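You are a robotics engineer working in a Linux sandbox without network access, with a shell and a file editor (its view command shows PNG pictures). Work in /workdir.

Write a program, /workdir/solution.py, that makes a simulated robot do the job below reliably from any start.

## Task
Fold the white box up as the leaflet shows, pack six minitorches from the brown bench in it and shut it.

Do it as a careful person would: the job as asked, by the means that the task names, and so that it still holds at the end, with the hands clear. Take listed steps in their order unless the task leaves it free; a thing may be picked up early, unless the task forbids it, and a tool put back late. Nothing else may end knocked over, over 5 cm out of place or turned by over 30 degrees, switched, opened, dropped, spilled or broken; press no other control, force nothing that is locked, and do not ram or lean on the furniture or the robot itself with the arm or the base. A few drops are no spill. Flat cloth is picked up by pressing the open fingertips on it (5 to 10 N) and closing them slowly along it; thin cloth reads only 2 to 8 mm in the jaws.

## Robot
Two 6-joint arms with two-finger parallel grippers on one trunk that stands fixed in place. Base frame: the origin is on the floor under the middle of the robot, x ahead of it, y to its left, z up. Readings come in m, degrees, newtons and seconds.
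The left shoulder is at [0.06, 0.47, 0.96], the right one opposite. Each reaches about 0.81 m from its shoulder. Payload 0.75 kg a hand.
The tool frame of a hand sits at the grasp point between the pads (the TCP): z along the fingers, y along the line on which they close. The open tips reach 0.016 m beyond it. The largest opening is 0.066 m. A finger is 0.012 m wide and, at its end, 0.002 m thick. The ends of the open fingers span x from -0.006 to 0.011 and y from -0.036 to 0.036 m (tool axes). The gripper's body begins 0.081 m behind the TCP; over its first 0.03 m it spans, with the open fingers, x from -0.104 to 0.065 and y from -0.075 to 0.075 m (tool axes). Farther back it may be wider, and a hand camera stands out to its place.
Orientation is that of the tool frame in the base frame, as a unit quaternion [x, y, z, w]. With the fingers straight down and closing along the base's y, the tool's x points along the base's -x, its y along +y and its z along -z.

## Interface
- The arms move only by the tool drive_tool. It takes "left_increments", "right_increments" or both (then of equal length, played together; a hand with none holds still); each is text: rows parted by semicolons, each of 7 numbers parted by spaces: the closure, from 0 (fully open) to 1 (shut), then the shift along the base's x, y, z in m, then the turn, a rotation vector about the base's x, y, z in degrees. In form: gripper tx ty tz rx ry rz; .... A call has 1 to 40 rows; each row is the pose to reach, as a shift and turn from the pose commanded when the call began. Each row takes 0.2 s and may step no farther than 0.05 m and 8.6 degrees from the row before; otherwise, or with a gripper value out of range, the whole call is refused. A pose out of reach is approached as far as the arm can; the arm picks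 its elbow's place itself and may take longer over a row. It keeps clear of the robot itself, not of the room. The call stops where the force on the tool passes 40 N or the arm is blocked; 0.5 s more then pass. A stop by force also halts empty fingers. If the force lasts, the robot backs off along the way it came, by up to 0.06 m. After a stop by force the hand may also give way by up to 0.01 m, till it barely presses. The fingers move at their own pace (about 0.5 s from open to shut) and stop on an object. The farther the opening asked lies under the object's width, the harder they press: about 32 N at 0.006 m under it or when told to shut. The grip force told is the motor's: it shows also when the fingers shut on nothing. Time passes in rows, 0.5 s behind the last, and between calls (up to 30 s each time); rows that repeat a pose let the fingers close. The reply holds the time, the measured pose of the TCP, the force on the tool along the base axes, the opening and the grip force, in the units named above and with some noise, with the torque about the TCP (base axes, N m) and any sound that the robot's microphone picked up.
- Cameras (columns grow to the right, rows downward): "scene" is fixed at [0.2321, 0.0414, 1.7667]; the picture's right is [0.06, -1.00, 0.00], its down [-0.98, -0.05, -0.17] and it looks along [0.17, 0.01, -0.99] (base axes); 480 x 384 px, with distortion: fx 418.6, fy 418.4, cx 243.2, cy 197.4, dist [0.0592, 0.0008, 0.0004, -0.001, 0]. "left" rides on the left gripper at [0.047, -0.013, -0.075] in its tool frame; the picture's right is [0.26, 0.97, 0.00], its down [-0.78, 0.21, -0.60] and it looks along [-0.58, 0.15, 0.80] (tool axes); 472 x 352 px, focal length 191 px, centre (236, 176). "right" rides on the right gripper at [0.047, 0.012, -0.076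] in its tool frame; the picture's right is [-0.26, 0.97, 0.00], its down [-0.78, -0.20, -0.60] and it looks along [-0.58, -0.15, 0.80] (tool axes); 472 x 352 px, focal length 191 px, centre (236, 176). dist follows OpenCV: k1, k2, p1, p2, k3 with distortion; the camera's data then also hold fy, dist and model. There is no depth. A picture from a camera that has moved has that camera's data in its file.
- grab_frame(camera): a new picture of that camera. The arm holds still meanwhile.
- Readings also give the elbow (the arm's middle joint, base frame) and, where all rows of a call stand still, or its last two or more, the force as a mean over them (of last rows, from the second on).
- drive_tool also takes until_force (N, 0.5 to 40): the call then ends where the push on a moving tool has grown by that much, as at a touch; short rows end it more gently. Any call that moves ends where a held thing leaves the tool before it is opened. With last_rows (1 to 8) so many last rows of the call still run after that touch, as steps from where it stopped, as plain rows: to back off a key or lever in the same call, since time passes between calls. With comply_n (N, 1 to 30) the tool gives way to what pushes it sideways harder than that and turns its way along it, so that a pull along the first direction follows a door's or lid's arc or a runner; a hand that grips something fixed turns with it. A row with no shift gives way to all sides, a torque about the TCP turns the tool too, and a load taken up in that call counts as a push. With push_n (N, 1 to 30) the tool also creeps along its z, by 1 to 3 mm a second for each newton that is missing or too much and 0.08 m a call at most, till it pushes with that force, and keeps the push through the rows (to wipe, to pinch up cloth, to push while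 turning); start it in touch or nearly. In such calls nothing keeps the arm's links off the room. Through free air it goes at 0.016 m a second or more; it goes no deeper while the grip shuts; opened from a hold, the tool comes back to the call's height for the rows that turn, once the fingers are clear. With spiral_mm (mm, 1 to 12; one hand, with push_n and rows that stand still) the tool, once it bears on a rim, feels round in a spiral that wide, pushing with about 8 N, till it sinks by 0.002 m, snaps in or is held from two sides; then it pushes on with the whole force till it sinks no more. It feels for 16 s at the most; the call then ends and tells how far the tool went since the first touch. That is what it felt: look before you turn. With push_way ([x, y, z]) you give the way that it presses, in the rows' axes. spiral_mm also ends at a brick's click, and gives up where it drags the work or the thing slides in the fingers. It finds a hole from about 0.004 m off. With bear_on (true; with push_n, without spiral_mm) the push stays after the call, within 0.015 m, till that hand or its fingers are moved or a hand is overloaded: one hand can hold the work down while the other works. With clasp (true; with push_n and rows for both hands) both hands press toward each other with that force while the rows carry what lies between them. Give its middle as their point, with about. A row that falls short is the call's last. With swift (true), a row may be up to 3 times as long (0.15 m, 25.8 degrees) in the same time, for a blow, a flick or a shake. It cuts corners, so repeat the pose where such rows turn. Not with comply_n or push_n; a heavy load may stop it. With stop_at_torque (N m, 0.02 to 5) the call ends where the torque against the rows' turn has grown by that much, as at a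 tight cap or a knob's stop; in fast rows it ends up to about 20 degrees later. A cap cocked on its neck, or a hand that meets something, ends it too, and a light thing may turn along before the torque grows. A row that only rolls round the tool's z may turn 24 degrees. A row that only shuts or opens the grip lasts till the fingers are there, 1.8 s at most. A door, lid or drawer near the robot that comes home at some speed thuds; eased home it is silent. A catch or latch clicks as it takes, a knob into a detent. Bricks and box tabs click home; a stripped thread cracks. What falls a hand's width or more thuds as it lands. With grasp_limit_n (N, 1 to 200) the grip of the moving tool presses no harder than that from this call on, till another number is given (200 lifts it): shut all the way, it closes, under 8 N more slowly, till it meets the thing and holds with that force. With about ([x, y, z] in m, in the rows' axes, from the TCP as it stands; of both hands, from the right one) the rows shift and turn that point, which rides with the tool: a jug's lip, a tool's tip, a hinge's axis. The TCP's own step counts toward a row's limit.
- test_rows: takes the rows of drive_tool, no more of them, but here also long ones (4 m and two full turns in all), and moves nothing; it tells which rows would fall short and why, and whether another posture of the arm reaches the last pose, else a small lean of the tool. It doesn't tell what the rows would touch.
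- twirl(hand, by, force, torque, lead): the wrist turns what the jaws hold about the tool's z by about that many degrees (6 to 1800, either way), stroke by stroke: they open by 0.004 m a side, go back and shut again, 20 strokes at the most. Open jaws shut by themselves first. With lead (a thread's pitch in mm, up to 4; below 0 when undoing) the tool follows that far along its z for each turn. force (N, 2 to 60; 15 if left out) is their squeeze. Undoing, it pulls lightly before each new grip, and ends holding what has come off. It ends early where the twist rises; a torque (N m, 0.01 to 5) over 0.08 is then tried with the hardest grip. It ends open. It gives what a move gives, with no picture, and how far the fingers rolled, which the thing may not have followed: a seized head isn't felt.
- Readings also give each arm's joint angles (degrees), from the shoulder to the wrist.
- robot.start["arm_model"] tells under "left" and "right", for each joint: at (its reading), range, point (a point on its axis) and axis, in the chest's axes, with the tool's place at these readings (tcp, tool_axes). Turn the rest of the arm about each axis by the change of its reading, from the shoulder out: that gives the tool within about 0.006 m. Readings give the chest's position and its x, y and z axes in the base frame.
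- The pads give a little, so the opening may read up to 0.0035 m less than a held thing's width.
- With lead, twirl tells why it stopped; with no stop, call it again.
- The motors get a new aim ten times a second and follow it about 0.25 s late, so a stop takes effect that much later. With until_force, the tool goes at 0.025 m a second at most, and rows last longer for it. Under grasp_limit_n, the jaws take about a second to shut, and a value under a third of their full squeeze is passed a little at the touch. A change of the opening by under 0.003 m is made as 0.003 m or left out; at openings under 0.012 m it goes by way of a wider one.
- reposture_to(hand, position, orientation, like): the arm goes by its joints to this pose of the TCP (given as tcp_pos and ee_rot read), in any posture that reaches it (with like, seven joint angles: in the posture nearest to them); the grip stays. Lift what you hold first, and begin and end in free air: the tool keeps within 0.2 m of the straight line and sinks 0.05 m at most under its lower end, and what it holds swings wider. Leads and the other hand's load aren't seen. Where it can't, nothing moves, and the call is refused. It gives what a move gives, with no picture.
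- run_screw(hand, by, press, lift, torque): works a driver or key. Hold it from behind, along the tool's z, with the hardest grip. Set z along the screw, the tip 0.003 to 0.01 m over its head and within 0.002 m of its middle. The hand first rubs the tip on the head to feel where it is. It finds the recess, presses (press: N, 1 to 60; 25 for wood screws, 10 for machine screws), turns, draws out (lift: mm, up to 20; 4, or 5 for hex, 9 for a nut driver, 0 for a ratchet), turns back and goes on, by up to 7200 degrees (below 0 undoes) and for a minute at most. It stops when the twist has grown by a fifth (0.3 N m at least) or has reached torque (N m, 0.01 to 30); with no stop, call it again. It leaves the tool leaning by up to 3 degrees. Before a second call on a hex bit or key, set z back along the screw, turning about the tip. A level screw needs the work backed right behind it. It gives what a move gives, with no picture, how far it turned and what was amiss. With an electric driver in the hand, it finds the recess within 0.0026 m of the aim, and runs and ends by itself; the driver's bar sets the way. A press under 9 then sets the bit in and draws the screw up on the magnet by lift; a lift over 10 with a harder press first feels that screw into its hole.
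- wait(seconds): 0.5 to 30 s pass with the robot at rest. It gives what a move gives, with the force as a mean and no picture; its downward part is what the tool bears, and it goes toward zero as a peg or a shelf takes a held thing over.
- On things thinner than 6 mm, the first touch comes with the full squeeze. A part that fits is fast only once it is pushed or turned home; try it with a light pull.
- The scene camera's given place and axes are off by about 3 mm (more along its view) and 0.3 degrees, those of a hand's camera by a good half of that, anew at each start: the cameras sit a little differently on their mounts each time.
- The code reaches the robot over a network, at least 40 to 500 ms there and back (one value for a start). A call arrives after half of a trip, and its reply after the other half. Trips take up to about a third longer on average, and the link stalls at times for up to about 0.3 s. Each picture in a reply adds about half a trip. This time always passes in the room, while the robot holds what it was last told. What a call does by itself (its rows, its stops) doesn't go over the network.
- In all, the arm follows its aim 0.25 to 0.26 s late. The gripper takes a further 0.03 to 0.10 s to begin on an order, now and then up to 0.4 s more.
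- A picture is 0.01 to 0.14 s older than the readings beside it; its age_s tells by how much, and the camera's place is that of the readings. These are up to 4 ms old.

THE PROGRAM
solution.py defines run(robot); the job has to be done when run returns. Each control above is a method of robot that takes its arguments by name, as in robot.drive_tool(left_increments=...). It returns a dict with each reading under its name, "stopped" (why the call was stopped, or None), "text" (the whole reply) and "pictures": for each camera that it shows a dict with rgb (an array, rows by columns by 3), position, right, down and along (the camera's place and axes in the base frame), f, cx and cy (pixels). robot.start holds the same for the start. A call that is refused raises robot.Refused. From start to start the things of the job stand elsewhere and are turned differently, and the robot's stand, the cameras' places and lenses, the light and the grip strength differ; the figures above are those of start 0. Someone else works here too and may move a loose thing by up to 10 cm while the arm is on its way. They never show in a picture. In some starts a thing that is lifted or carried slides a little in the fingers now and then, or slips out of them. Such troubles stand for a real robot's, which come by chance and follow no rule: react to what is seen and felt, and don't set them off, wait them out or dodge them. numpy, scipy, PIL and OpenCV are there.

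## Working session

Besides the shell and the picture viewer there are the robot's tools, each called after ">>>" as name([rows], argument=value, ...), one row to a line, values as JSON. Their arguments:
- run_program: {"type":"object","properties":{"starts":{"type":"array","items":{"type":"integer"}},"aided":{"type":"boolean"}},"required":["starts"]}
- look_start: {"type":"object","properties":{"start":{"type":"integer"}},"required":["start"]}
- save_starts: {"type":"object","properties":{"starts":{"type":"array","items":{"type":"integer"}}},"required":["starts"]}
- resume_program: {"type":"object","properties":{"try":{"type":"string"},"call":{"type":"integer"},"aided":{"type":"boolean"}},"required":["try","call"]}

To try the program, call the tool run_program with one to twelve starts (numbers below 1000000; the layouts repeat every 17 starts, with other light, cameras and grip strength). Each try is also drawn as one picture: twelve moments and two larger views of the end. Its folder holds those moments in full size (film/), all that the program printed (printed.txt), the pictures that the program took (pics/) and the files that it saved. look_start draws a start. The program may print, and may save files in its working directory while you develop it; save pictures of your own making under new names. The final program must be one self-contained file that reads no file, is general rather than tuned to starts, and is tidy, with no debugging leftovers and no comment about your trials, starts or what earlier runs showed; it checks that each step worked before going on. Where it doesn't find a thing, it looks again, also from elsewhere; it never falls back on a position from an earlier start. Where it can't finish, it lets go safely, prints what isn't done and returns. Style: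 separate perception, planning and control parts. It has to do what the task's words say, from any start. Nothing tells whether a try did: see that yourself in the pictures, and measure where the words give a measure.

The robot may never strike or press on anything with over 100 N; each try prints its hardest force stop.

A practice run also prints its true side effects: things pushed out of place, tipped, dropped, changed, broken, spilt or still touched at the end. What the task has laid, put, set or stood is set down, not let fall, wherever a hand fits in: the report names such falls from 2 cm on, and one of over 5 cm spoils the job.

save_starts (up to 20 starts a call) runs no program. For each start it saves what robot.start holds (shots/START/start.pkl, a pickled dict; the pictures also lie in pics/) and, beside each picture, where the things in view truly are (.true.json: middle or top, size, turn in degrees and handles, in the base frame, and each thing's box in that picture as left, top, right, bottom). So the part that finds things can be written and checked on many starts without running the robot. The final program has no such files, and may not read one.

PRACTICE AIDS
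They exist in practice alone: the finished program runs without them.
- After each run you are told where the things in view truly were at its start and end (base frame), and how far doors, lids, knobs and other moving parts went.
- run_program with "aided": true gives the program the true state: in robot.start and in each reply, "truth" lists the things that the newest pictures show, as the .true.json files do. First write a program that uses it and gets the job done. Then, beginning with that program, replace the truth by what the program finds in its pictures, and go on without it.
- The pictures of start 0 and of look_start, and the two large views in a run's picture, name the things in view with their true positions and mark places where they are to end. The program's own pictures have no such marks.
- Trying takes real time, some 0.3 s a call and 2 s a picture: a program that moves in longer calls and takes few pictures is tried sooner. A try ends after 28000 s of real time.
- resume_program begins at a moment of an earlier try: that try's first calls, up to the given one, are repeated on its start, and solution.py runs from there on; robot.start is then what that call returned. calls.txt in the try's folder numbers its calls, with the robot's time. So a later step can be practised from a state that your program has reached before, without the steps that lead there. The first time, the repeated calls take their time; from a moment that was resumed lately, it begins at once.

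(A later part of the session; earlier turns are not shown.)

```bash
cd /workdir && cat src/c_plan.py src/d_ctl.py
```

```text
# ======================================================================================
# Planning (places are given in millimetres, in a frame that is named with them)
# ======================================================================================

NO_PUSH = np.zeros(3)
DOWN = -UP
SWING = 0
TOP = CARD / MM


class Station:
    """A pose of the tool on its way, with the opening and the push (a force at a point of the tool) wanted there.

    That point goes there in a straight line, by step metres a row; with step SWING the arm goes by its joints.
    """

    def __init__(self, T, gap=None, push=NO_PUSH, point=TIP, step=0.03, dwell=0):
        self.T, self.gap, self.push, self.point, self.step, self.dwell = T, gap, push, point, step, dwell


def station(frame, spot, R, point=TIP / MM, gap=None, push=NO_PUSH, step=30, dwell=0):
    """The station that has a point of the tool at a spot, with the tool's axes R."""
    point = np.asarray(point, float) * MM
    return Station(frame @ pose(np.asarray(spot, float) * MM - R @ point, R), None if gap is None else gap * MM,
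                   np.asarray(push, float), point, step * MM, dwell)


def raised(T, millimetres, gap=None, step=30):
    return Station(pose(UP * millimetres * MM) @ T, None if gap is None else gap * MM, step=step * MM)


def hand_axes(heading, lean=0.0, tilt=0.0, flip=1):
    """Tool axes with the fingers down and closing along a heading (degrees from x).

    The fingertips then swing toward that heading by lean, and to its left by tilt; flip turns the tool half round.
    """
    R = axes([sin(lean) * cos(tilt), sin(tilt), -cos(lean) * cos(tilt)], flip * np.array([cos(lean), 0, sin(lean)]))
    return turn(UP, heading) @ R


def low_corner(R):
    """The x, in the tool's frame, of the lower end of a fingertip."""
    return np.interp(R[2, 0], [-0.05, 0.05], [7.4, -2.6])


def rim_points(frames, but=()):
    return np.concatenate([carry(frames[name], PANELS[name].rim[::3]) for name in PANELS if name not in but])


def body_points(bodies, spacing=0.02):
    return np.concatenate([carry(frame, solid.skin(spacing)) for solid, frame in bodies])


def clearance(bodies, points):
    """The least distance of placed solids from the bench, the trunk and the given points."""
    x, _, z = body_points(bodies).T
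    least = min(z.min() - BENCH, np.maximum(x - TRUNK_FRONT, z - TRUNK_TOP).min())
    return min([least] + [solid.distance(carry(inverse(frame), points)).min() for solid, frame in bodies])


def room_along(chain, stations):
    """The least room of the joints at the stations; below zero where the wrist would have to roll past its end."""
    path = [chain.joints(s.T) for s in stations]
    room = min(map(joint_room, path))
    return room if room < 0 or np.abs(np.diff(np.array(path)[:, 5])).max(initial=0) < np.pi else -1.0


def worth(belief, side, stations, points):
    """How much room the stations leave to the joints, and to the hand's body among the points."""
    joints = min(room_along(belief.chains[side], stations), 0.25)
    if joints < 0.04:
        return -np.inf
    room = min([0.03] + [clearance(hand_bodies(s.T, 0)[2:], points) for s in stations])
    return joints / 0.25 + 2 * room / 0.03 if room > 2 * MM else -np.inf


def choose(belief, side, options, stations_of, points, cost=lambda option: 0.0):
    """The option that is worth most beyond its cost; the points to keep clear of may depend on it."""
    worths = [worth(belief, side, stations_of(option), points(option) if callable(points) else points) - cost(option) for option in options]
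    if max(worths) == -np.inf:
        raise Trouble("the %s hand finds no way to its work" % side)
    return options[int(np.argmax(worths))]


def lifted(chain, T, height):
    """A pose raised to a height, and drawn toward the shoulder as far as the arm's reach demands."""
    rise, inward = UP * max(height - T[2, 3], 0), unit((chain.shoulder - T[:3, 3]) * [1, 1, 0])
    tries = (pose(rise + inward * pull) @ T for pull in (0, 0.02, 0.04, 0.07, 0.1, 0.14))
    return next((U for U in tries if joint_room(chain.joints(U)) > 0.06), T)


def airway(belief, side, q, gap, end, points):
    """Stations that lead through free air to the end, no higher than it takes to clear the points."""
    chain, start, ways = belief.chains[side], belief.tool(side, q), []
    if joint_room(belief.joints(side, end.T)) < 0:
        raise Trouble("the %s hand cannot reach %s" % (side, np.round(end.T[:3, 3], 3)))

    def room(T):
        return clearance(hand_bodies(T, max(gap, end.gap or 0)), points)

    enough = min(0.03, room(start) - 3 * MM, room(end.T) - 3 * MM)
    for height in BENCH + np.array([0, 0.14, 0.2, 0.26, 0.32]):
        poses = [lifted(chain, T, height) for T in (start, end.T) if T[2, 3] < height - 0.01] + [end.T]
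        path = [q] + [belief.joints(side, T) for T in poses]
        if min(map(joint_room, path[1:])) >= 0:
            least = min(room(belief.tool(side, a + (b - a) * share)) for a, b in zip(path, path[1:]) for share in np.arange(1, 12) / 12)
            ways.append((least, [Station(T, end.gap, step=SWING) for T in poses]))
            if least > enough:
                break
    return max(ways, key=lambda way: way[0])[1]


def gaze(spot, toward, lean=0.0):
    """The station of an upright open hand whose camera looks down and toward a heading."""
    return Station(pose(spot, hand_axes(toward + 90, 0, -lean)), OPEN_GAP, step=SWING)


class Lever:
    """Raises a flat side wall with one hand: a fingertip stands by the crease, the other pad takes the free edge."""

    WIDTH = 48.1
    INSET = 8.0
    STROKE = 42.0

    def __init__(self, name, along, tilt, flip):
        panel = PANELS[name]
        self.name, self.tilt, self.flip = name, tilt, flip
        across = np.abs(panel.axis) * along * MM
        self.local = pose(panel.hinge * [1, 1, 0] + across, turn(UP, np.degrees(np.arctan2(*panel.outward[1::-1]))))

    def at(self, box, lean, span, press=0.0, height=0.0, inset=INSET, gap=None, **pace):
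        """The pivot finger's tip by the crease, the other finger span away, the hand leaning inward."""
        R = hand_axes(0, lean, self.tilt, self.flip)
        return station(box @ self.local, (-inset - 2, 0, TOP + height), R, (low_corner(R), -self.flip * (span / 2 + 2.2), 16),
                       span if gap is None else gap, DOWN * press, **pace)

    def at_edge(self, box, degrees, beyond, height, press=0.0, **pace):
        """The outer finger's tip beyond the edge of the panel as it stands, the pivot finger a little over the card."""
        R, gap = hand_axes(0, -7, self.tilt, self.flip), self.span(degrees) + 5 * (degrees >= 8)
        return station(box @ self.local, (self.WIDTH * cos(degrees) + beyond, 0, height), R,
                       (low_corner(R), self.flip * (gap / 2 + 0.2), 16), gap, DOWN * press, **pace)

    def span(self, degrees):
        return self.INSET + self.WIDTH * cos(degrees)

    def level(self):
        """The lean at which the outer finger touches the bench while the pivot finger stands on the card."""
        return -np.degrees(np.arcsin(TOP / self.span(0)))

    def extremes(self, box):
        return [self.at_edge(box, 0, 5, 75), self.at_edge(box, 0, 5, 0), self.at(box, self.STROKE, self.span(0)),
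                self.at(box, 0, 3), self.at(box, 33, 3)]


def pinching(frame, spot, way, flip, tilt=0.0, **how):
    """The station that has a panel between the pads: the tips at a spot of the flat blank, pointing along a way."""
    return station(frame, (*spot, TOP / 2), turn(UP, tilt) @ axes([*way, 0], [0, 0, flip]), **how)


def shifted(s, millimetres, gap=None, step=30):
    return Station(pose(np.asarray(millimetres, float) * MM) @ s.T, None if gap is None else gap * MM, step=step * MM)


def wall_grip(box, name, along, flip, **how):
    """The station that has a side wall, upright, between the pads."""
    outward = PANELS[name].outward[0]
    return pinching(unfold({name: 90}, box)[name], (outward * 114, along), (-outward, 0), flip, **how)


def tipped(box, degrees, over="near side"):
    """The box tipped over the foot of one wall."""
    edge = pose(PANELS[over].hinge * [1, 1, 0])
    return box @ edge @ pose(R=turn(PANELS[over].axis, -degrees)) @ inverse(edge)


class Roller:
    """Raises the front wall from below its free edge and rolls the inner wall over, with the leading finger of a hand."""

    ALONG = -175.0
    # The front wall's angle, the curl beyond it, the hand's lean, its opening and its push.
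    SWEEP = ((50, 18, 54, 0, 2), (64, 18, 50, 0, 2), (78, 18, 45, 0, 2), (91, 18, 40, 0, 2), (91, 30, 34, 52, 3),
             (91, 45, 28, 52, 3), (91, 60, 23, 52, 3), (91, 75, 18, 52, 3), (91, 90, 14, 52, 3))

    def __init__(self, across, tilt, flip):
        self.across, self.tilt, self.flip = across, tilt, flip

    def axes(self, lean):
        """The upright hand tilts along the wall for reach, the leaning one the other way so that the wrist stays bent."""
        return hand_axes(90, lean, np.interp(lean, [0, 10, 26, 42], [self.tilt, 0.7 * self.tilt, 4, 8]), self.flip)

    def spot(self, front, curl, along, tip=0.0):
        """Where a point on the inner wall's outer face is, in the frame of the level box; the ridge bends first."""
        ridge = np.interp(curl, [0, 20, 100, 180], [0, 11, 88, 90])
        frame = unfold({"front": front, "ridge": ridge, "inner": curl - ridge}, tipped(np.eye(4), tip))["inner"]
        return carry(frame, np.array([np.interp(front, [40, 91], [35, self.across]), along, 0]) * MM) / MM

    def under(self, box, front, curl=0.0, tip=0.0, shift=(0, 0, 0), force=0.0, **how):
        """The free edge lies on the back of the shut fingers."""
        reach, lean = np.interp(front, [0, 40], [23, 16]), np.interp(front, [0, 25], [48, 56])
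        return station(box, self.spot(front, curl, -189, tip) + shift, self.axes(lean),
                       (2.4, self.flip * (2.2 + 0.42 * reach), 16 - reach), 0, box[:3, :3] @ [0, 0.8, 0.6] * force, **how)

    def over(self, box, front, curl, lean, gap, force, **how):
        """The leading fingertip pushes on the inner wall."""
        R, push = self.axes(lean), box[:3, :3] @ [0, sin(front + curl) * (curl < 120), cos(min(front + curl, 230))] * force
        return station(box, self.spot(front, curl, self.ALONG), R,
                       (low_corner(R), self.flip * (gap / 2 + np.interp(curl, [70, 110], [2.2, 0.2])), 16), gap, push, 8, **how)

    def fork(self, box, height, gap, back=-88.0, lean=0.0, force=0.0, **how):
        """The fingers stand astride the rolled wall, the trailing one at its back."""
        R = self.axes(lean)
        return station(box, (self.across, back, height), R, (low_corner(R), -self.flip * gap / 2, 16), gap, DOWN * force, 8, **how)

    def pinch(self, box, height, lean=0.0, force=0.0, gap=0, **how):
        """The fingers are round the rolled wall."""
        R = self.axes(lean)
        return station(box, (self.across, -83.5, height), R, (low_corner(R), 0, 16), gap, DOWN * force, 8, **how)

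    def extremes(self, start, end):
        return [self.under(start, 0, 0, 22), self.fork(end, 6, 44, -92, 4), self.fork(end, 6, 9, lean=4)]


def front_grip(box, across, tilt, flip, height=14, **how):
    """The station that has the rolled front wall between the pads."""
    return station(box, (across, -83.2, height), hand_axes(90, 0, tilt, flip), **how)


def outside(angles, name, along, height=0.0):
    """The point on the outer face of a panel, or that much off it, on the middle line of the blank."""
    return carry(unfold(angles)[name], np.array([0, along, -height]) * MM) / MM


def under_flap(box, tilt, flip, back, lid=0.0, along=318, height=0.0, **how):
    """The open fingers lie astride the flap, the lower tip on its outer face."""
    R, gap = hand_axes(-90, np.clip(90 - back - lid, -10, 40), tilt, flip), np.interp(back, [55, 85], [66, 30])
    return station(box, outside({"back": back, "lid": lid}, "flap", along) + UP * height, R, (2.4, -flip * gap / 2, 16), gap, **how)


def wing_grip(name, box, angles, tilt, flip, **how):
    side = PANELS[name].outward[0]
    return pinching(unfold(angles, box)[name], (side * 130, 269), (0, -1), flip, -side * tilt, **how)


def flap_grip(box, angles, tilt, flip, **how):
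    """The station that has the flap between the pads; the further it is bent, the lower the lid is drawn, for reach."""
    drawn = {name: np.interp(angles["flap"], [70, 130], [angles[name], end]) for name, end in (("back", 35), ("lid", 0))}
    return pinching(unfold({**angles, **drawn}, box)["flap"], (0, 312), (0, -1), flip, tilt, **how)


def drawn_back(s, millimetres, gap=None, step=30):
    return shifted(s, -s.T[:3, 2] * millimetres, gap, step)


def horn(box, flip, reach, lift, gap, **how):
    """The leaning hand is hooked over the rolled wall; its leading finger reaches that far past the inner rim."""
    return station(box, (0, -78.5, 51 + lift), hand_axes(90, 38, 0, flip), (2.4, flip * gap / 2, 16 - reach), gap, **how)


def on_lid(box, flip, back, lid, along, height=0.0, **how):
    """The shut fingertips are on the outside of the lid, along from its crease."""
    R = hand_axes(90, np.interp(back + lid, [45, 100, 140], [-76, -54, -42]), 0, flip)
    return station(box, outside({"back": back, "lid": lid}, "lid", 134.7 + along, height), R, (2.4, -flip * 1.2, 16), 0, **how)


def behind_lid(box, flip, slack, height, lean, gap, **how):
    """One fingertip is behind the upright back wall, the other on the half-shut lid."""
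    return station(box, (0, 87.85 + slack, height), hand_axes(90, -lean, 0, flip), (2.4, flip * gap / 2, 16), gap, **how)


def near_edge(box, flip, lid, lean, gap, inset=20.0, height=0.0, **how):
    """The leading fingertip is on the lid, inset from the flap's crease."""
    return station(box, outside({"back": 90, "lid": lid}, "lid", 298 - inset, height), hand_axes(90, lean, 0, flip),
                   (2.4, flip * gap / 2, 16), gap, **how)


def round_edge(box, flip, lid, flap, down, **how):
    """The leading fingertip is on the lid, the other one on the flap, down from its crease."""
    angles = {"back": 90, "lid": lid, "flap": flap}
    _, ahead, above = outside(angles, "lid", 278) - outside(angles, "flap", 298 + down)
    return near_edge(box, flip, lid, np.degrees(np.arctan2(above, ahead)), np.hypot(ahead, above), **how)


PLACES = [pose([x * MM, y * MM, CARD]) for y in (44, 3, -38) for x in (41, -41)]
HALF_TURN = pose(R=turn(UP, 180))
HOVER = 55


def torch_grip(torch, tilt, flip, lean, height=0.0, **how):
    """The station that has a lying torch between the pads, or that much above it."""
    R = hand_axes(90, lean, tilt, flip)
    return station(torch, (0, 0, 5.5 + 0.25 * abs(lean) + height), R, (low_corner(R), 0, 16), **how)


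def torch_grips(belief, side, torch, points, gap):
    """For each way of holding a torch that lies so (tilt, flip), the best lean of the hand and what it is worth."""
    best = {}
    for tilt, flip, lean in itertools.product((0, -15, 15, -30, 30, -38, 38, -44, 44), (1, -1), (0, -7, 7, -14, 14)):
        grip = torch_grip(torch, tilt, flip, lean)
        value = worth(belief, side, [grip, raised(grip.T, HOVER + 10)], points) - abs(tilt) / 50 - abs(lean) / 14
        if value > -np.inf:
            room = min(solid.distance(carry(inverse(frame), points)).min() for solid, frame in hand_bodies(grip.T, gap * MM)[:2])
            value += min(room / (3 * MM) - 1, 0)
            if room > -3 * MM and value > best.get((tilt, flip), (-np.inf,))[0]:
                best[tilt, flip] = value, lean
    return best


def plan_transfer(belief, side, torch, targets, points):
    """The best way for a hand to lay a torch on one of the targets: (hold, lean at the start, target, lean there), or None."""
    takes, found = torch_grips(belief, side, torch, points, 44), []
    for target in [T @ turned for T in targets for turned in (np.eye(4), HALF_TURN) if takes]:
        for hold, (value, lean) in torch_grips(belief, side, target, points, 36).items():
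            if hold in takes:
                start, end = torch_grip(torch, *hold, takes[hold][1], HOVER).T, torch_grip(target, *hold, lean, HOVER).T
                if room_along(belief.chains[side], [Station(blend(start, end, share)) for share in np.linspace(0, 1, 7)]) > 0.03:
                    found.append((value + takes[hold][0] - angle_between(start, end) / 200, (hold, takes[hold][1], target, lean)))
    return max(found, key=lambda entry: entry[0])[1] if found else None


def torch_points(torches):
    return body_points([(TORCH, T) for T in torches], 8 * MM) if torches else np.zeros((0, 3))


def is_free(spot, points, margins):
    """Whether no point lies within the margins (along, across) of a torch's place."""
    return (np.abs(carry(inverse(spot), points)[:, :2]) > margins).any(1).all()


def free_spots(xs, ys, points):
    """Places on the bench where there is room for a torch and the fingers round it."""
    spots = [lying(x, y, np.radians(yaw)) for y in ys for x in xs for yaw in (0, 30, -30)]
    return [T for T in spots if is_free(T, points, [0.05, 0.042])]


def is_near(A, B, distance, degrees):
    """Whether two torches, which are the same either way round, lie alike."""
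    return np.linalg.norm((A - B)[:2, 3]) < distance and abs(A[:3, 0] @ B[:3, 0]) > cos(degrees)


# ======================================================================================
# Control
# ======================================================================================

STIFFNESS = np.array([75.0, 230.0, 225.0, 60.0, 58.0, 20.0])
LEAST_GAP_CHANGE = 3.2 * MM


def servo_lag(chain, q):
    """By how much each joint's command must lead it: against its weight, and against its friction."""
    lever = chain.levers(q)
    sag = [0, 0.04 + lever[1] @ [0.22, -1.69, -1.18], -0.42, -2.2 * lever[3, 2], 0.05 - 1.8 * lever[4, 2], 0.05]
    rub = [0.22, 0.16 + 0.48 * abs(lever[1].sum()), 0.2 + 0.38 * abs(lever[2].sum()), 0.12, 0.1, 0.28]
    return np.radians(sag), np.radians(rub)


class Arm:
    """What has been asked of one arm: the joint readings wanted, and the command that should bring them."""

    def __init__(self, side, start):
        self.side = side
        self.chain = Chain(side, start)
        self.q = read_joints(self.chain, start, side)
        self.gap = start[side + "_finger_gap"]
        self.asked_gap = OPEN_GAP
        self.restart()

    def restart(self, command=None):
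        """Begin anew from a known command, or from one that is guessed to hold the arm where it is."""
        self.adrift = command is None
        self.command = self.chain.tool(self.q + 0.75 * servo_lag(self.chain, self.q)[0]) if self.adrift else command
        self.goal = self.q.copy()
        self.push, self.point = NO_PUSH, TIP
        self.strain, self.slide, self.trim = np.zeros((3, 6))

    def holding(self):
        """The row that keeps the arm as it is meant to be."""
        return self.goal, self.asked_gap, self.push, self.point

    def lead(self, q, push, point):
        """The pose to command next, so that the joints come to read q while a point of the tool pushes."""
        strain = self.chain.jacobian(q).T @ np.r_[push, cross(self.chain.tool(q)[:3, :3] @ point, push)] / STIFFNESS
        self.slide = np.clip(self.slide + (q - self.goal + strain - self.strain) / np.radians(0.04), -1, 1)
        self.trim *= np.exp(-np.abs(q - self.goal).sum() / 0.3)
        self.goal, self.push, self.point, self.strain = q, push, point, strain
        sag, rub = servo_lag(self.chain, q)
        return self.chain.tool(q + strain + sag + rub * self.slide + self.trim)

    def correct(self):
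        """Lean the command against the error that is left."""
        error = self.goal - self.q
        off = np.abs(error) > np.radians([0.06, 0.06, 0.08, 0.15, 0.15, 0.4])
        back = off & (np.sign(error) != np.sign(self.slide))
        self.trim += np.where(back, 0.6, 0.9) * error * off
        self.slide = np.where(back, 0.7 * np.sign(error), self.slide)

    def spell(self, rows, final):
        """The text of drive_tool for rows of (joint readings, gap, push, its point)."""
        origin, lines = self.command, []
        for q, gap, push, point in rows:
            if abs(gap - self.asked_gap) > LEAST_GAP_CHANGE or gap == final:
                self.asked_gap = gap
            self.command = self.lead(q, push, point)
            row = [1 - np.clip(self.asked_gap / OPEN_GAP, 0, 1), *(self.command[:3, 3] - origin[:3, 3]),
                   *np.degrees(rotvec(self.command[:3, :3] @ origin[:3, :3].T))]
            lines.append(" ".join("%.6f" % v for v in row))
        return ";".join(lines)


class Rig:
    """The robot with its belief: moves in true poses and takes pictures."""

    def __init__(self, robot):
        self.robot = robot
        self.reply = robot.start
        self.clicks = 0
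        self.arms = {side: Arm(side, robot.start) for side in HANDS}
        self.belief = Belief({side: arm.chain for side, arm in self.arms.items()})
        self.troubles = (Trouble, robot.Refused)

    def _take(self, reply):
        self.reply = reply
        self.clicks += reply["text"].count("click")
        for side, arm in self.arms.items():
            arm.q = read_joints(arm.chain, reply, side)
            arm.gap = reply[side + "_finger_gap"]

    def q(self):
        return {side: arm.q for side, arm in self.arms.items()}

    def gaps(self):
        return {side: arm.gap for side, arm in self.arms.items()}

    def squeeze(self, side):
        return self.reply[side + "_grasp_force"]

    def force(self, side):
        return np.array(self.reply[side + "_wrist_force"])

    def tool(self, side):
        return self.belief.tool(side, self.arms[side].q)

    def aimed(self, side):
        return self.belief.tool(side, self.arms[side].goal)

    def error(self, side):
        return carry(self.tool(side), TIP) - carry(self.aimed(side), TIP)

    def picture(self, camera):
        return View(camera, self.robot.grab_frame(camera=camera)["pictures"][camera])

    def anchor(self, side, T):
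        """Go by the joints to a read pose, which makes the arm's command known."""
        self._take(self.robot.reposture_to(hand=side, position=T[:3, 3].tolist(),
                                           orientation=Rotation.from_matrix(T[:3, :3]).as_quat().tolist()))
        self.arms[side].restart(T)

    def solve(self, side, T):
        q = self.belief.joints(side, T)
        if joint_room(q) < 0:
            raise Trouble("the %s hand cannot reach %s" % (side, np.round(T[:3, 3], 3)))
        return q

    def _swing(self, side, q, end):
        """Joint readings along a straight line in joint space, easing into its end."""
        path = [self.arms[side].chain.tool(q + (end - q) * share) for share in np.linspace(0, 1, 13)]
        pace = max(max(np.linalg.norm(B[:3, 3] - A[:3, 3]) / 0.036, angle_between(A, B) / 6.8) for A, B in zip(path, path[1:]))
        count = int(np.ceil(12 * pace + 1e-3))
        return [q + (end - q) * share for share in np.r_[np.arange(1, count) / count, 1 - 0.3 / count, 1]]

    @staticmethod
    def _rows_needed(last, station):
        A, B = last.T @ pose(station.point), station.T @ pose(station.point)
        opening = 0 if None in (last.gap, station.gap) else abs(station.gap - last.gap)
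        return int(np.ceil(max(np.linalg.norm(B[:3, 3] - A[:3, 3]) / station.step, angle_between(A, B) / 6.5,
                               np.linalg.norm(station.push - last.push) / 7, opening / 0.013, 1e-3)))

    def _line(self, side, last, station, count):
        """Joint readings that lead the station's point of the tool to it in a straight line."""
        A, B = last.T @ pose(station.point), station.T @ pose(station.point)
        return [self.solve(side, blend(A, B, k / count) @ pose(-station.point)) for k in range(1, count + 1)]

    def _present(self, side):
        return Station(self.aimed(side), self.arms[side].asked_gap, self.arms[side].push)

    def track(self, side, stations, counts=None):
        last, q, rows = self._present(side), self.arms[side].goal, []
        for n, station in enumerate(stations):
            gap = last.gap if station.gap is None else station.gap
            if station.step == SWING:
                path = self._swing(side, q, self.solve(side, station.T))
            else:
                path = self._line(side, last, station, counts[n] if counts else self._rows_needed(last, station))
            for k, q in enumerate(path + path[-1:] * station.dwell, 1):
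                left = max(1 - k / len(path), 0)
                rows.append((q, gap + (last.gap - gap) * left, station.push + (last.push - station.push) * left, station.point))
            last = Station(station.T, gap, station.push)
        return rows

    def play(self, tracks, unbroken=False, **options):
        """Run rows for one hand or for both; a call that ends as a held thing leaves is taken up again, unless unbroken."""
        count = max(len(rows) for rows in tracks.values())
        tracks = {side: rows + rows[-1:] * (count - len(rows)) for side, rows in tracks.items()}
        first = 0
        while first < count:
            last = min(first + 40, count)
            texts = {side + "_increments": self.arms[side].spell(rows[first:last], rows[-1][1]) for side, rows in tracks.items()}
            self._take(self.robot.drive_tool(**texts, **options))
            stop = self.reply["stopped"] or ""
            if stop or "out of reach" in self.reply["text"]:
                for side, arm in self.arms.items():
                    tracks.setdefault(side, [arm.holding()] * count)
                    arm.restart()
                if "left the tool" not in stop:
                    raise Trouble("a move was cut short (%s)" % (stop or "out of reach"))
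                if unbroken:
                    return
                last = first + int(re.search(r"row (\d+)", stop).group(1)) - 1
            first = last

    def move(self, left=None, right=None, **options):
        for side, way in zip(HANDS, (left, right)):
            if way and way[0].step == SWING and self.arms[side].adrift:
                self.anchor(side, self.arms[side].command)
        self.play({side: self.track(side, way) for side, way in zip(HANDS, (left, right)) if way}, **options)

    def duet(self, left, right, **options):
        """Both hands pass their stations pair by pair."""
        ways = dict(zip(HANDS, (left, right)))
        counts = np.max([list(map(self._rows_needed, [self._present(side), *way], way)) for side, way in ways.items()], 0)
        self.play({side: self.track(side, way, list(counts)) for side, way in ways.items()}, **options)

    def go(self, side, *stations, **options):
        self.move(**{side: stations}, **options)

    def settle(self, *sides, within=1.0 * MM, tries=2):
        """In free air, bring the fingertips to where they are aimed."""
        for _ in range(tries):
            off = [side for side in sides if np.linalg.norm(self.error(side)) > within]
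            if not off:
                return
            for side in off:
                self.arms[side].correct()
            self.play({side: [(self.arms[side].goal, self.arms[side].asked_gap, NO_PUSH, TIP)] for side in off})
```

```bash
cd /workdir && sed -n 1,400p src/e_job.py
```

```text
# ======================================================================================
# The job
# ======================================================================================

PARK = {side: gaze([0.26, 0.52 * sign, 1.05], 0) for side, sign in zip(HANDS, (1, -1))}
BOX_LOOKOUTS = [("left", gaze([0.29, 0.2, 1.03], 0)), ("scene", None), ("left", gaze([0.38, 0.33, 1.12], -90, 6)),
                ("right", gaze([0.32, -0.08, 1.03], 90, 6))]
TORCH_LOOKOUTS = [("scene", None), ("right", gaze([0.4, -0.25, 1.09], 90, 6)), ("right", gaze([0.32, -0.13, 1.1], 0, 6)),
                  ("left", gaze([0.3, 0.16, 1.08], -45, 6))]
OVER_BOX = ("left", gaze([0.29, 0.125, 1.05], 0))
EAR_PLACE, ROLL_PLACE = lying(0.385, 0.23, 0), lying(0.335, 0.12, 0)
SIDES = ("near side", "far side")
TORCHES = 6
TRIES = 4


class Skills:
    """What all parts of the job share: looking for the box, getting about, letting go and trying again."""

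    def __init__(self, rig):
        self.rig, self.belief = rig, rig.belief
        self.poor_views = []

    def box(self):
        return self.belief.box()

    def obstacles(self, side, but=()):
        other = other_hand(side)
        arm = self.rig.arms[other]
        return np.concatenate([rim_points(self.belief.frames(), but),
                               body_points(arm_bodies(arm.chain, arm.q, self.rig.tool(other), arm.gap)[:7])])

    def fly(self, side, end):
        arm = self.rig.arms[side]
        if np.abs(self.rig.solve(side, end.T) - arm.goal).max() > 0.02 or end.gap not in (None, arm.asked_gap):
            self.rig.go(side, *airway(self.belief, side, arm.goal, arm.gap, end, self.obstacles(side)))

    def view_from(self, camera, lookout):
        """A picture from a lookout, with what other hands there are out of the way."""
        for side in HANDS:
            if side != camera:
                self.fly(side, PARK[side])
        if lookout:
            self.fly(camera, lookout)
        return self.rig.picture(camera)

    def begin(self):
        rig, start = self.rig, self.rig.robot.start
        for side in HANDS:
            self.belief.mounts[side] = find_mount(View(side, start["pictures"][side]))
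            rig.anchor(side, PARK[side].T)
        self.belief.place_box(EAR_PLACE)
        lookouts = sorted(BOX_LOOKOUTS, key=lambda lookout: lookout[0] != "scene")
        if not any(self.belief.search(self.view_from(*lookout), rig.q(), rig.gaps(), 180) for lookout in lookouts):
            raise Trouble("the box is not to be seen")
        self.belief.follow(self.view_from(*BOX_LOOKOUTS[-1]), rig.q(), rig.gaps())
        self.survey()

    def survey(self):
        """Find the box, from one lookout after another; gives the picture that showed it."""
        rig, belief = self.rig, self.belief
        for lookout in BOX_LOOKOUTS * 2:
            view = self.view_from(*lookout)
            if belief.follow(view, rig.q(), rig.gaps()) or belief.search(view, rig.q(), rig.gaps(), 60):
                return view
        raise Trouble("the box is not to be seen")

    def sight(self, side):
        """Make sure with a hand's camera of where the box is; from a view that has failed before, the last survey counts."""
        rig, q = self.rig, self.rig.arms[side].q
        if any(self.belief.follow(rig.picture(side), rig.q(), rig.gaps()) for _ in range(2)):
            return
        if not any(np.abs(q - poor).max() < 0.15 for poor in self.poor_views):
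            self.poor_views.append(q)
            raise Trouble("the box is not where it was")

    def approach(self, side, way):
        """Fly to the first of the stations that way() gives and look; gives the stations as they then are."""
        for _ in range(3):
            first = way()[0]
            self.fly(side, first)
            self.sight(side)
            stations = way()
            if np.linalg.norm((stations[0].T - first.T)[:3, 3]) < 0.012:
                break
        return stations

    def check_grip(self, side, what, least=1.0, most=7.0):
        if not least < self.rig.arms[side].gap / MM < most:
            raise Trouble("the %s hand does not hold the %s" % (side, what))

    def grasp(self, side, stations, what, least=1.0, most=7.0, limit=200):
        """Go to a grip and make sure of it; fingers that have stopped short on slanting card are shut anew."""
        rig = self.rig
        rig.go(side, *stations, grasp_limit_n=limit)
        for _ in range(2):
            if rig.squeeze(side) < 10:
                self.tell("slack")  #dev
                rig.go(side, drawn_back(stations[-1], 0, rig.arms[side].gap / MM + 5), stations[-1])
        self.tell("took " + what)  #dev
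        self.check_grip(side, what, least, most)

    def release(self, side, gap=30, away=80):
        """Ease off, open and draw the hand back along its fingers."""
        here = Station(self.rig.aimed(side))
        self.rig.go(side, here, drawn_back(here, 0, gap), drawn_back(here, away))
        self.belief.loosen_box(3 * MM)

    def back_off(self):
        """Let go of everything, whatever the hands were at."""
        for side in HANDS[::-1]:
            for away in (70, 30, 0) if self.rig.tool(side)[2, 3] < BENCH + 0.25 else ():
                try:
                    self.release(side, min(self.rig.arms[side].gap / MM + 18, 66), away)
                    break
                except self.rig.troubles:
                    continue
        self.belief.loosen_box(0.01)

    def carry_out(self, what, act, is_done):
        """Do a step and check it; after a mishap, let go, look and try again."""
        for _ in range(TRIES):
            try:
                act()
                self.survey()
                if is_done():
                    return
                print("Not yet done: %s." % what)
            except self.rig.troubles as trouble:
                print("A mishap (%s): %s." % (what, trouble))
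                self.back_off()
                self.survey()
        raise Trouble("it did not work in %d tries" % TRIES)

    def take_side(self, names, places, goal):
        """Take a side wall with the left hand, so that it can go on to the goal; gives that grip, by the box's pose."""
        name, along, flip = choose(self.belief, "left", list(itertools.product(names, places, (1, -1))),
                                   lambda option: [wall_grip(box, *option) for box in (self.box(), goal)], self.obstacles("left"),
                                   lambda option: 0.5 * wall_grip(goal, *option).T[1, 0])

        def grip(box, **how):
            return wall_grip(box, name, along, flip, **how)

        def way():
            box = self.box()
            out = box[:3, :3] @ PANELS[name].outward * np.clip((90 - self.belief.angle(name)) / 2, 0, 12)
            gap = 30 + 2.2 * np.linalg.norm(out)
            return [shifted(grip(box), out + 70 * UP, gap), shifted(grip(box), out), grip(box, gap=14), grip(box, gap=0, dwell=3)]

        self.grasp("left", self.approach("left", way), name)
        return grip

    def bring_box(self, goal):
        """Slide the box to where the work on it is within reach, unless it is there."""
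        for _ in range(3):
            off = inverse(goal) @ self.box()
            if np.linalg.norm(off[:2, 3]) < 0.014 and abs(heading(off)) < np.radians(5):
                return
            grip = self.take_side([name for name in SIDES if self.belief.angle(name) > 50], (0, 35, -35), goal)
            self.rig.go("left", raised(grip(self.box()).T, 2), raised(grip(goal).T, 2, step=15), grip(goal, dwell=1))
            self.belief.place_box(goal, 8 * MM)
            self.release("left", 36)
            self.survey()


class Folding(Skills):
    """The steps of the leaflet, up to the open box."""

    EARS = {"front": (126, 114, 140, 78), "back": (130, 123, 165, 89)}
    ROLLED = {"front": 89.7, "ridge": 89.7, "inner": 89.7}
    CURLED = {"front": 50, "ridge": 54, "inner": 39}

    def __init__(self, rig):
        super().__init__(rig)
        self.is_curled, self.rolls = False, 0

    # ---- side walls

    def flat_sides(self):
        return [name for name in SIDES if self.belief.angle(name) < 56]

    def plan_lever(self, names):
        levers = [Lever(*option) for option in itertools.product(names, (-30, 0, 30, 55), (0, -12, 12, -24, 24), (1, -1))]
        return choose(self.belief, "left", levers, lambda lever: lever.extremes(self.box()), self.obstacles("left"),
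                      lambda lever: abs(lever.tilt) / 30 + 10 * (lever.name == "far side"))

    def stroke(self, lever, rest):
        """Pinch a wall's edge and lean with it; gives False, with the pinch kept, where the edge slides up by itself."""
        rig, flat, span = self.rig, rest < 8, lever.span(rest)
        rig.go("left", lever.at_edge(self.box(), rest, 5, 14), lever.at_edge(self.box(), rest, 5, 4, step=5))
        rig.settle("left")
        if flat:
            rig.go("left", lever.at_edge(self.box(), rest, 5, 0, 3, step=3), lever.at_edge(self.box(), rest, -3.5, 0, 3, step=3))
            self.belief.shift_box(-3.5 * MM * (self.box() @ lever.local)[:3, 0])
        box, lean = self.box(), lever.level() if flat else 1
        rig.go("left", lever.at(box, lean, span + 5 * (not flat), 20, step=3), lever.at(box, lean, span - 2, 20, gap=span - 11, dwell=3),
               grasp_limit_n=9)
        self.tell("pinched")  #dev
        if rest > 22 and rig.squeeze("left") < 5:
            return False
        press = 20 + np.clip(0.8 * (22 - rig.force("left")[2]), -3, 10)
        gap = rig.arms["left"].gap / MM
        leans = np.r_[lean, lean + 1.5, np.linspace(lean + 4, lever.STROKE, 9)]
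        way = [lever.at(box, degrees, gap - 0.3 * k, press, inset=lever.INSET - (span - 2 - gap).clip(0, 5), gap=max(span - 14.3 - 3.3 * k, 5))
               for k, degrees in enumerate(leans)]
        way[-1].dwell = 20
        rig.go("left", *way, unbroken=True)
        self.tell("stroke")  #dev
        gap = max(rig.arms["left"].gap / MM + 4, 30)
        rig.go("left", lever.at(box, 24, gap, 8), lever.at(box, 24, gap, height=5), lever.at(box, 20, 66, height=8),
               lever.at(box, 0, 66, height=45))
        self.belief.loosen_box(4 * MM)
        return True

    def crease(self, name):
        """Fold a flat side wall up and past upright, so that it stays up; ends holding it."""
        rig, belief = self.rig, self.belief
        for _ in range(8):
            lever = self.plan_lever([name])
            self.approach("left", lambda: [raised(lever.at_edge(self.box(), 0, 5, 75).T, 0, 66)])
            rest = max(belief.angle(name), 0)
            belief.suspect(*[{name: degrees} for degrees in (20, 0, 40, 62)])
            if self.stroke(lever, rest):
                continue
            box = self.box()
            rig.go("left", lever.at(box, 0, lever.span(rest) - 13, 12), lever.at(box, 0, 8, 9, inset=2),
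                   lever.at(box, 0, 3, 5, inset=1.5, gap=0, dwell=3), grasp_limit_n=200)
            self.tell("closed")  #dev
            if 1.2 * MM < rig.arms["left"].gap < 7 * MM:
                rig.go("left", lever.at(box, 34, 3, 4, 0.5, 2, gap=0, dwell=20))
                self.tell("overbent")  #dev
                belief.expect({name: 67}, 4)
                return lever
            self.leave_side(lever)
        raise Trouble("the %s does not come up" % name)

    def leave_side(self, lever):
        box = self.box()
        self.rig.go("left", lever.at(box, 0, 3, 0, 0.5, 1.5, gap=0), lever.at(box, 0, 12, 0, 3, 2), lever.at(box, 0, 34, 0, 6, 2),
                    lever.at(box, 0, 40, 0, 25, 4), lever.at(box, 0, 40, 0, 80, 4))
        self.belief.loosen_box(3 * MM)

    def fold_sides(self):
        """The first wall is folded where the box lies; by it the box is taken to where the next one is within reach."""
        def place(flat):
            return pose([0.02 * (flat == ["near side"]), 0, 0]) @ EAR_PLACE

        for _ in self.flat_sides():
            flat = self.flat_sides()
            if len(flat) == 1:
                self.bring_box(place(flat))
            lever = self.crease(self.plan_lever(flat).name)
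            start, goal = self.box(), place(self.flat_sides())
            self.rig.go("left", lever.at(start, 0, 3, 0, 0.5, 1.5, gap=0), lever.at(start, 0, 3, 0, 3, 1.5, gap=0),
                        lever.at(goal, 0, 3, 0, 3, 1.5, gap=0, step=15), lever.at(goal, 0, 3, 0, 0.5, 1.5, gap=0, dwell=1))
            self.belief.place_box(goal, 5 * MM)
            self.leave_side(lever)
            self.survey()

    # ---- ears

    def hold_down(self, spot, R):
        """Stations that press shut fingers on the card."""
        drop = -((np.vstack([finger_corners(0, sign) for sign in (1, -1)]) - TIP) @ R.T)[:, 2].min() / MM
        return [station(self.box(), (*spot, TOP + drop + height), R, gap=gap, push=DOWN * press, step=step)
                for height, gap, press, step in ((100, 66, 0, 30), (25, 0, 0, 15), (10, 0, 0, 8), (0, 0, 0, 5), (0, 0, 12, 5))]

    def ear_way(self, name, flip):
        """Stations that take an ear by its top, turn it in past square and leave it."""
        box, (sx, sy) = self.box(), np.sign(PANELS[name].outline[0])
        height, along, most, rest = self.EARS[name.split()[1]]
        now, out = int(max(self.belief.angle(name), 0)), sx * box[:3, 0]

        def at(degrees, **how):
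            frame = unfold({PANELS[name].parent: 90, name: degrees}, box)[name]
            return pinching(frame, (sx * height, sy * along), (-sx, 0), flip, **how)

        return ([shifted(at(now), 12 * out + 70 * UP, 56), shifted(at(now), 12 * out), at(now, gap=14), at(now, gap=0, dwell=3)],
                [at(degrees) for degrees in range(now + 20, most, 20)] + [at(most, dwell=12)],
                [*[at(degrees) for degrees in range(most - 20, rest + 10, -20)], at(rest + 4), shifted(at(rest + 2), 2 * out, 26),
                 shifted(at(rest + 2), 6 * out + 60 * UP)])

    def fold_ear(self, name):
        rig, belief = self.rig, self.belief
        self.bring_box(EAR_PLACE)
        flip = max((1, -1), key=lambda flip: room_along(belief.chains["left"], sum(self.ear_way(name, flip), [])))
        swept = body_points([body for s in self.ear_way(name, flip)[1] for body in hand_bodies(s.T, 0)])
        spot = (65 if name.startswith("near") else -60, -172)
        R = choose(belief, "right", [hand_axes(0, *option) for option in itertools.product((-12, 0, 12), (28, 35), (1, -1))],
                   lambda R: self.hold_down(spot, R)[-1:], swept)
        rig.go("right", *self.approach("right", lambda: self.hold_down(spot, R)))
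        self.tell("held")  #dev
        self.grasp("left", self.approach("left", lambda: self.ear_way(name, flip)[0]), name, limit=20)
        _, bend, leave = self.ear_way(name, flip)
        belief.suspect(*[{name: degrees} for degrees in (0, 30, 55, 80)])
        rig.go("left", *bend)
        self.tell("bent")  #dev
        self.check_grip("left", name)
        rig.go("left", *leave)
        belief.expect({name: self.EARS[name.split()[1]][-1]}, 4)
        self.release("right", None, 60)

    # ---- front wall

    def is_rolled(self):
        return self.belief.angle("front") > 80 and (self.rig.clicks > 0 or self.rolls > 1)

    def hold_for_front(self, place):
        """The left hand takes the far wall of the box at a place; gives that grip, and how the right hand is to work."""
        self.bring_box(place)
        grip = self.take_side(["far side"], [35], ROLL_PLACE)
        rollers = [Roller(*option) for option in itertools.product((-10, 5, 20), (-8, -16, -24), (1, -1))]
        walls = rim_points(unfold({"near side": 90, "far side": 90, **self.ROLLED}, ROLL_PLACE))
        return grip, choose(self.belief, "right", rollers, lambda roller: roller.extremes(self.box(), ROLL_PLACE),
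                            np.vstack([walls, body_points(hand_bodies(grip(ROLL_PLACE).T, 0))]), lambda roller: abs(roller.tilt) / 60)

    def raise_front(self):
        """Tip the box to get a finger under the inner wall, take it along to where that is rolled, and crease the front wall."""
        rig, (grip, roller) = self.rig, self.hold_for_front(EAR_PLACE)
        start, goal = self.box(), ROLL_PLACE
        self.fly("right", roller.under(start, 0, 0, 22, (0, -25, 50)))
        rig.move(left=[grip(tipped(start, 22), step=12)], right=[roller.under(start, 0, 0, 22, (0, -25, -5))])
        self.tell("lifted")  #dev
        self.check_grip("left", "far side")
        self.belief.suspect(*[{"front": front, "ridge": min(front, 6), "inner": min(front, 4)} for front in (40, 20, 0)])
        rig.go("right", roller.under(start, 0, 0, 22, (0, 0, -5), step=8), roller.under(start, 7, 6, 22, force=1, step=8))
        steps = ((start, 16, 10, 15), (start, 26, 13, 8), (start, 36, 15, 1), (goal, 36, 15, 1))
        rig.duet([grip(tipped(box, tip), step=12, push=-1.5 * box[:3, 1]) for box, _, _, tip in steps],
                 [roller.under(box, front, curl, tip, force=2, step=12) for box, front, curl, tip in steps])
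        rig.go("left", grip(goal, push=[0, -2, 0]), grip(goal, push=[0, -2, -14]))
        self.belief.place_box(goal, 0.01)
        self.tell("raised")  #dev
        self.check_grip("left", "far side")
        rig.go("right", *[roller.over(goal, *at) for at in roller.SWEEP[:3]], roller.over(goal, *roller.SWEEP[2], dwell=8))
        self.tell("creased")  #dev
        rig.go("right", roller.over(goal, *roller.SWEEP[0]), roller.under(goal, 28, 10), roller.under(goal, 28, 10, shift=(0, -40, 25)))
        self.release("left")

    def roll_front(self):
        """Swing the front wall up and the inner wall over the ears; from an earlier try it is curled already."""
        if not self.is_rolled():
            rig, (grip, roller) = self.rig, self.hold_for_front(ROLL_PLACE)
            box, below = self.box(), min(self.belief.angle("front") - 10, 36)
            rig.go("left", grip(box, push=[0, -2, -14]))
            if self.is_curled:
                way = [roller.over(box, front, 80, 105 - front, 42, 2) for front in (40, 52, 65, 78, 91)]
                way.insert(0, drawn_back(way[0], 40, 42))
            else:
                way = [roller.under(box, below, 8, shift=(0, -40, 15)), roller.under(box, below, 8, step=12),
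                       roller.under(box, 38, 15, force=2, step=12), *[roller.over(box, *at) for at in roller.SWEEP]]
            self.fly("right", way[0])
            self.is_curled = True
            self.belief.suspect(self.CURLED, {**self.CURLED, "inner": 8}, self.ROLLED)
            rig.go("right", *way[1:])
            self.tell("swept")  #dev
            self.lower_inner_wall(roller)
            self.seat_tabs(roller)

    def lower_inner_wall(self, roller):
        """A bobbing finger lets the ears spring home under the ridge; a rocking pinch eases the tabs across the floor."""
        rig, box = self.rig, self.box()
        for _ in range(4):
            rig.go("right", *[roller.over(box, 91, curl, 12, 50, force, dwell=1) for curl, force in ((100, 4), (85, 2)) * 8])
            self.tell("dithered")  #dev
            rig.go("right", roller.fork(box, 36, 46, -94, 8, 3), roller.fork(box, 24, 43, -93, 6, 4, dwell=3))
            self.tell("astride")  #dev
            if rig.error("right")[2] < 9 * MM:
                break
        else:
            raise Trouble("the inner wall is jammed on an ear")
        rig.go("right", roller.fork(box, 14, 42, -92, 4, 3), roller.fork(box, 6, 42, -91, 4, 2, dwell=2))
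        rig.go("right", *[roller.fork(box, 6, gap, -88.5, 3, dwell=1) for gap in (32, 22, 14)], roller.pinch(box, 6, 3, dwell=3),
               grasp_limit_n=200)
        self.tell("pinched")  #dev
        for _ in range(5):
            if rig.arms["right"].gap < 12.5 * MM:
                break
            rig.go("right", roller.pinch(box, 6, 14, dwell=2), roller.pinch(box, 6, 2, dwell=2))
            self.tell("rocked")  #dev
        self.check_grip("right", "rolled wall", 6, 15)

    def seat_tabs(self, roller):
        """With the box set free, the pinch closes fully; sliding down, it drags the tabs into their slots."""
        rig, box = self.rig, self.box()
        self.release("left")
        rig.go("right", roller.pinch(box, 6, 0, 12, dwell=1), roller.pinch(box, 6, dwell=2))
        self.tell("home")  #dev
        rig.go("right", roller.pinch(box, 6, dwell=2), roller.pinch(box, 6, 0, 24, dwell=4), grasp_limit_n=12)
        self.tell("slid")  #dev
        rig.go("right", roller.pinch(box, 6, dwell=1), grasp_limit_n=200)
        self.belief.shift_box(box[:3, 1] * np.clip(rig.error("right") @ box[:3, 1], -4 * MM, 4 * MM))
        self.release("right", 30, 70)
        self.tell("let go")  #dev
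        self.press_ridge()
        self.tell("pressed")  #dev
        self.rolls += 1
        self.belief.expect({name: 89.7 for name in (*SIDES, "near front ear", "far front ear")}, 5)
        self.belief.suspect(self.ROLLED, self.CURLED)
```

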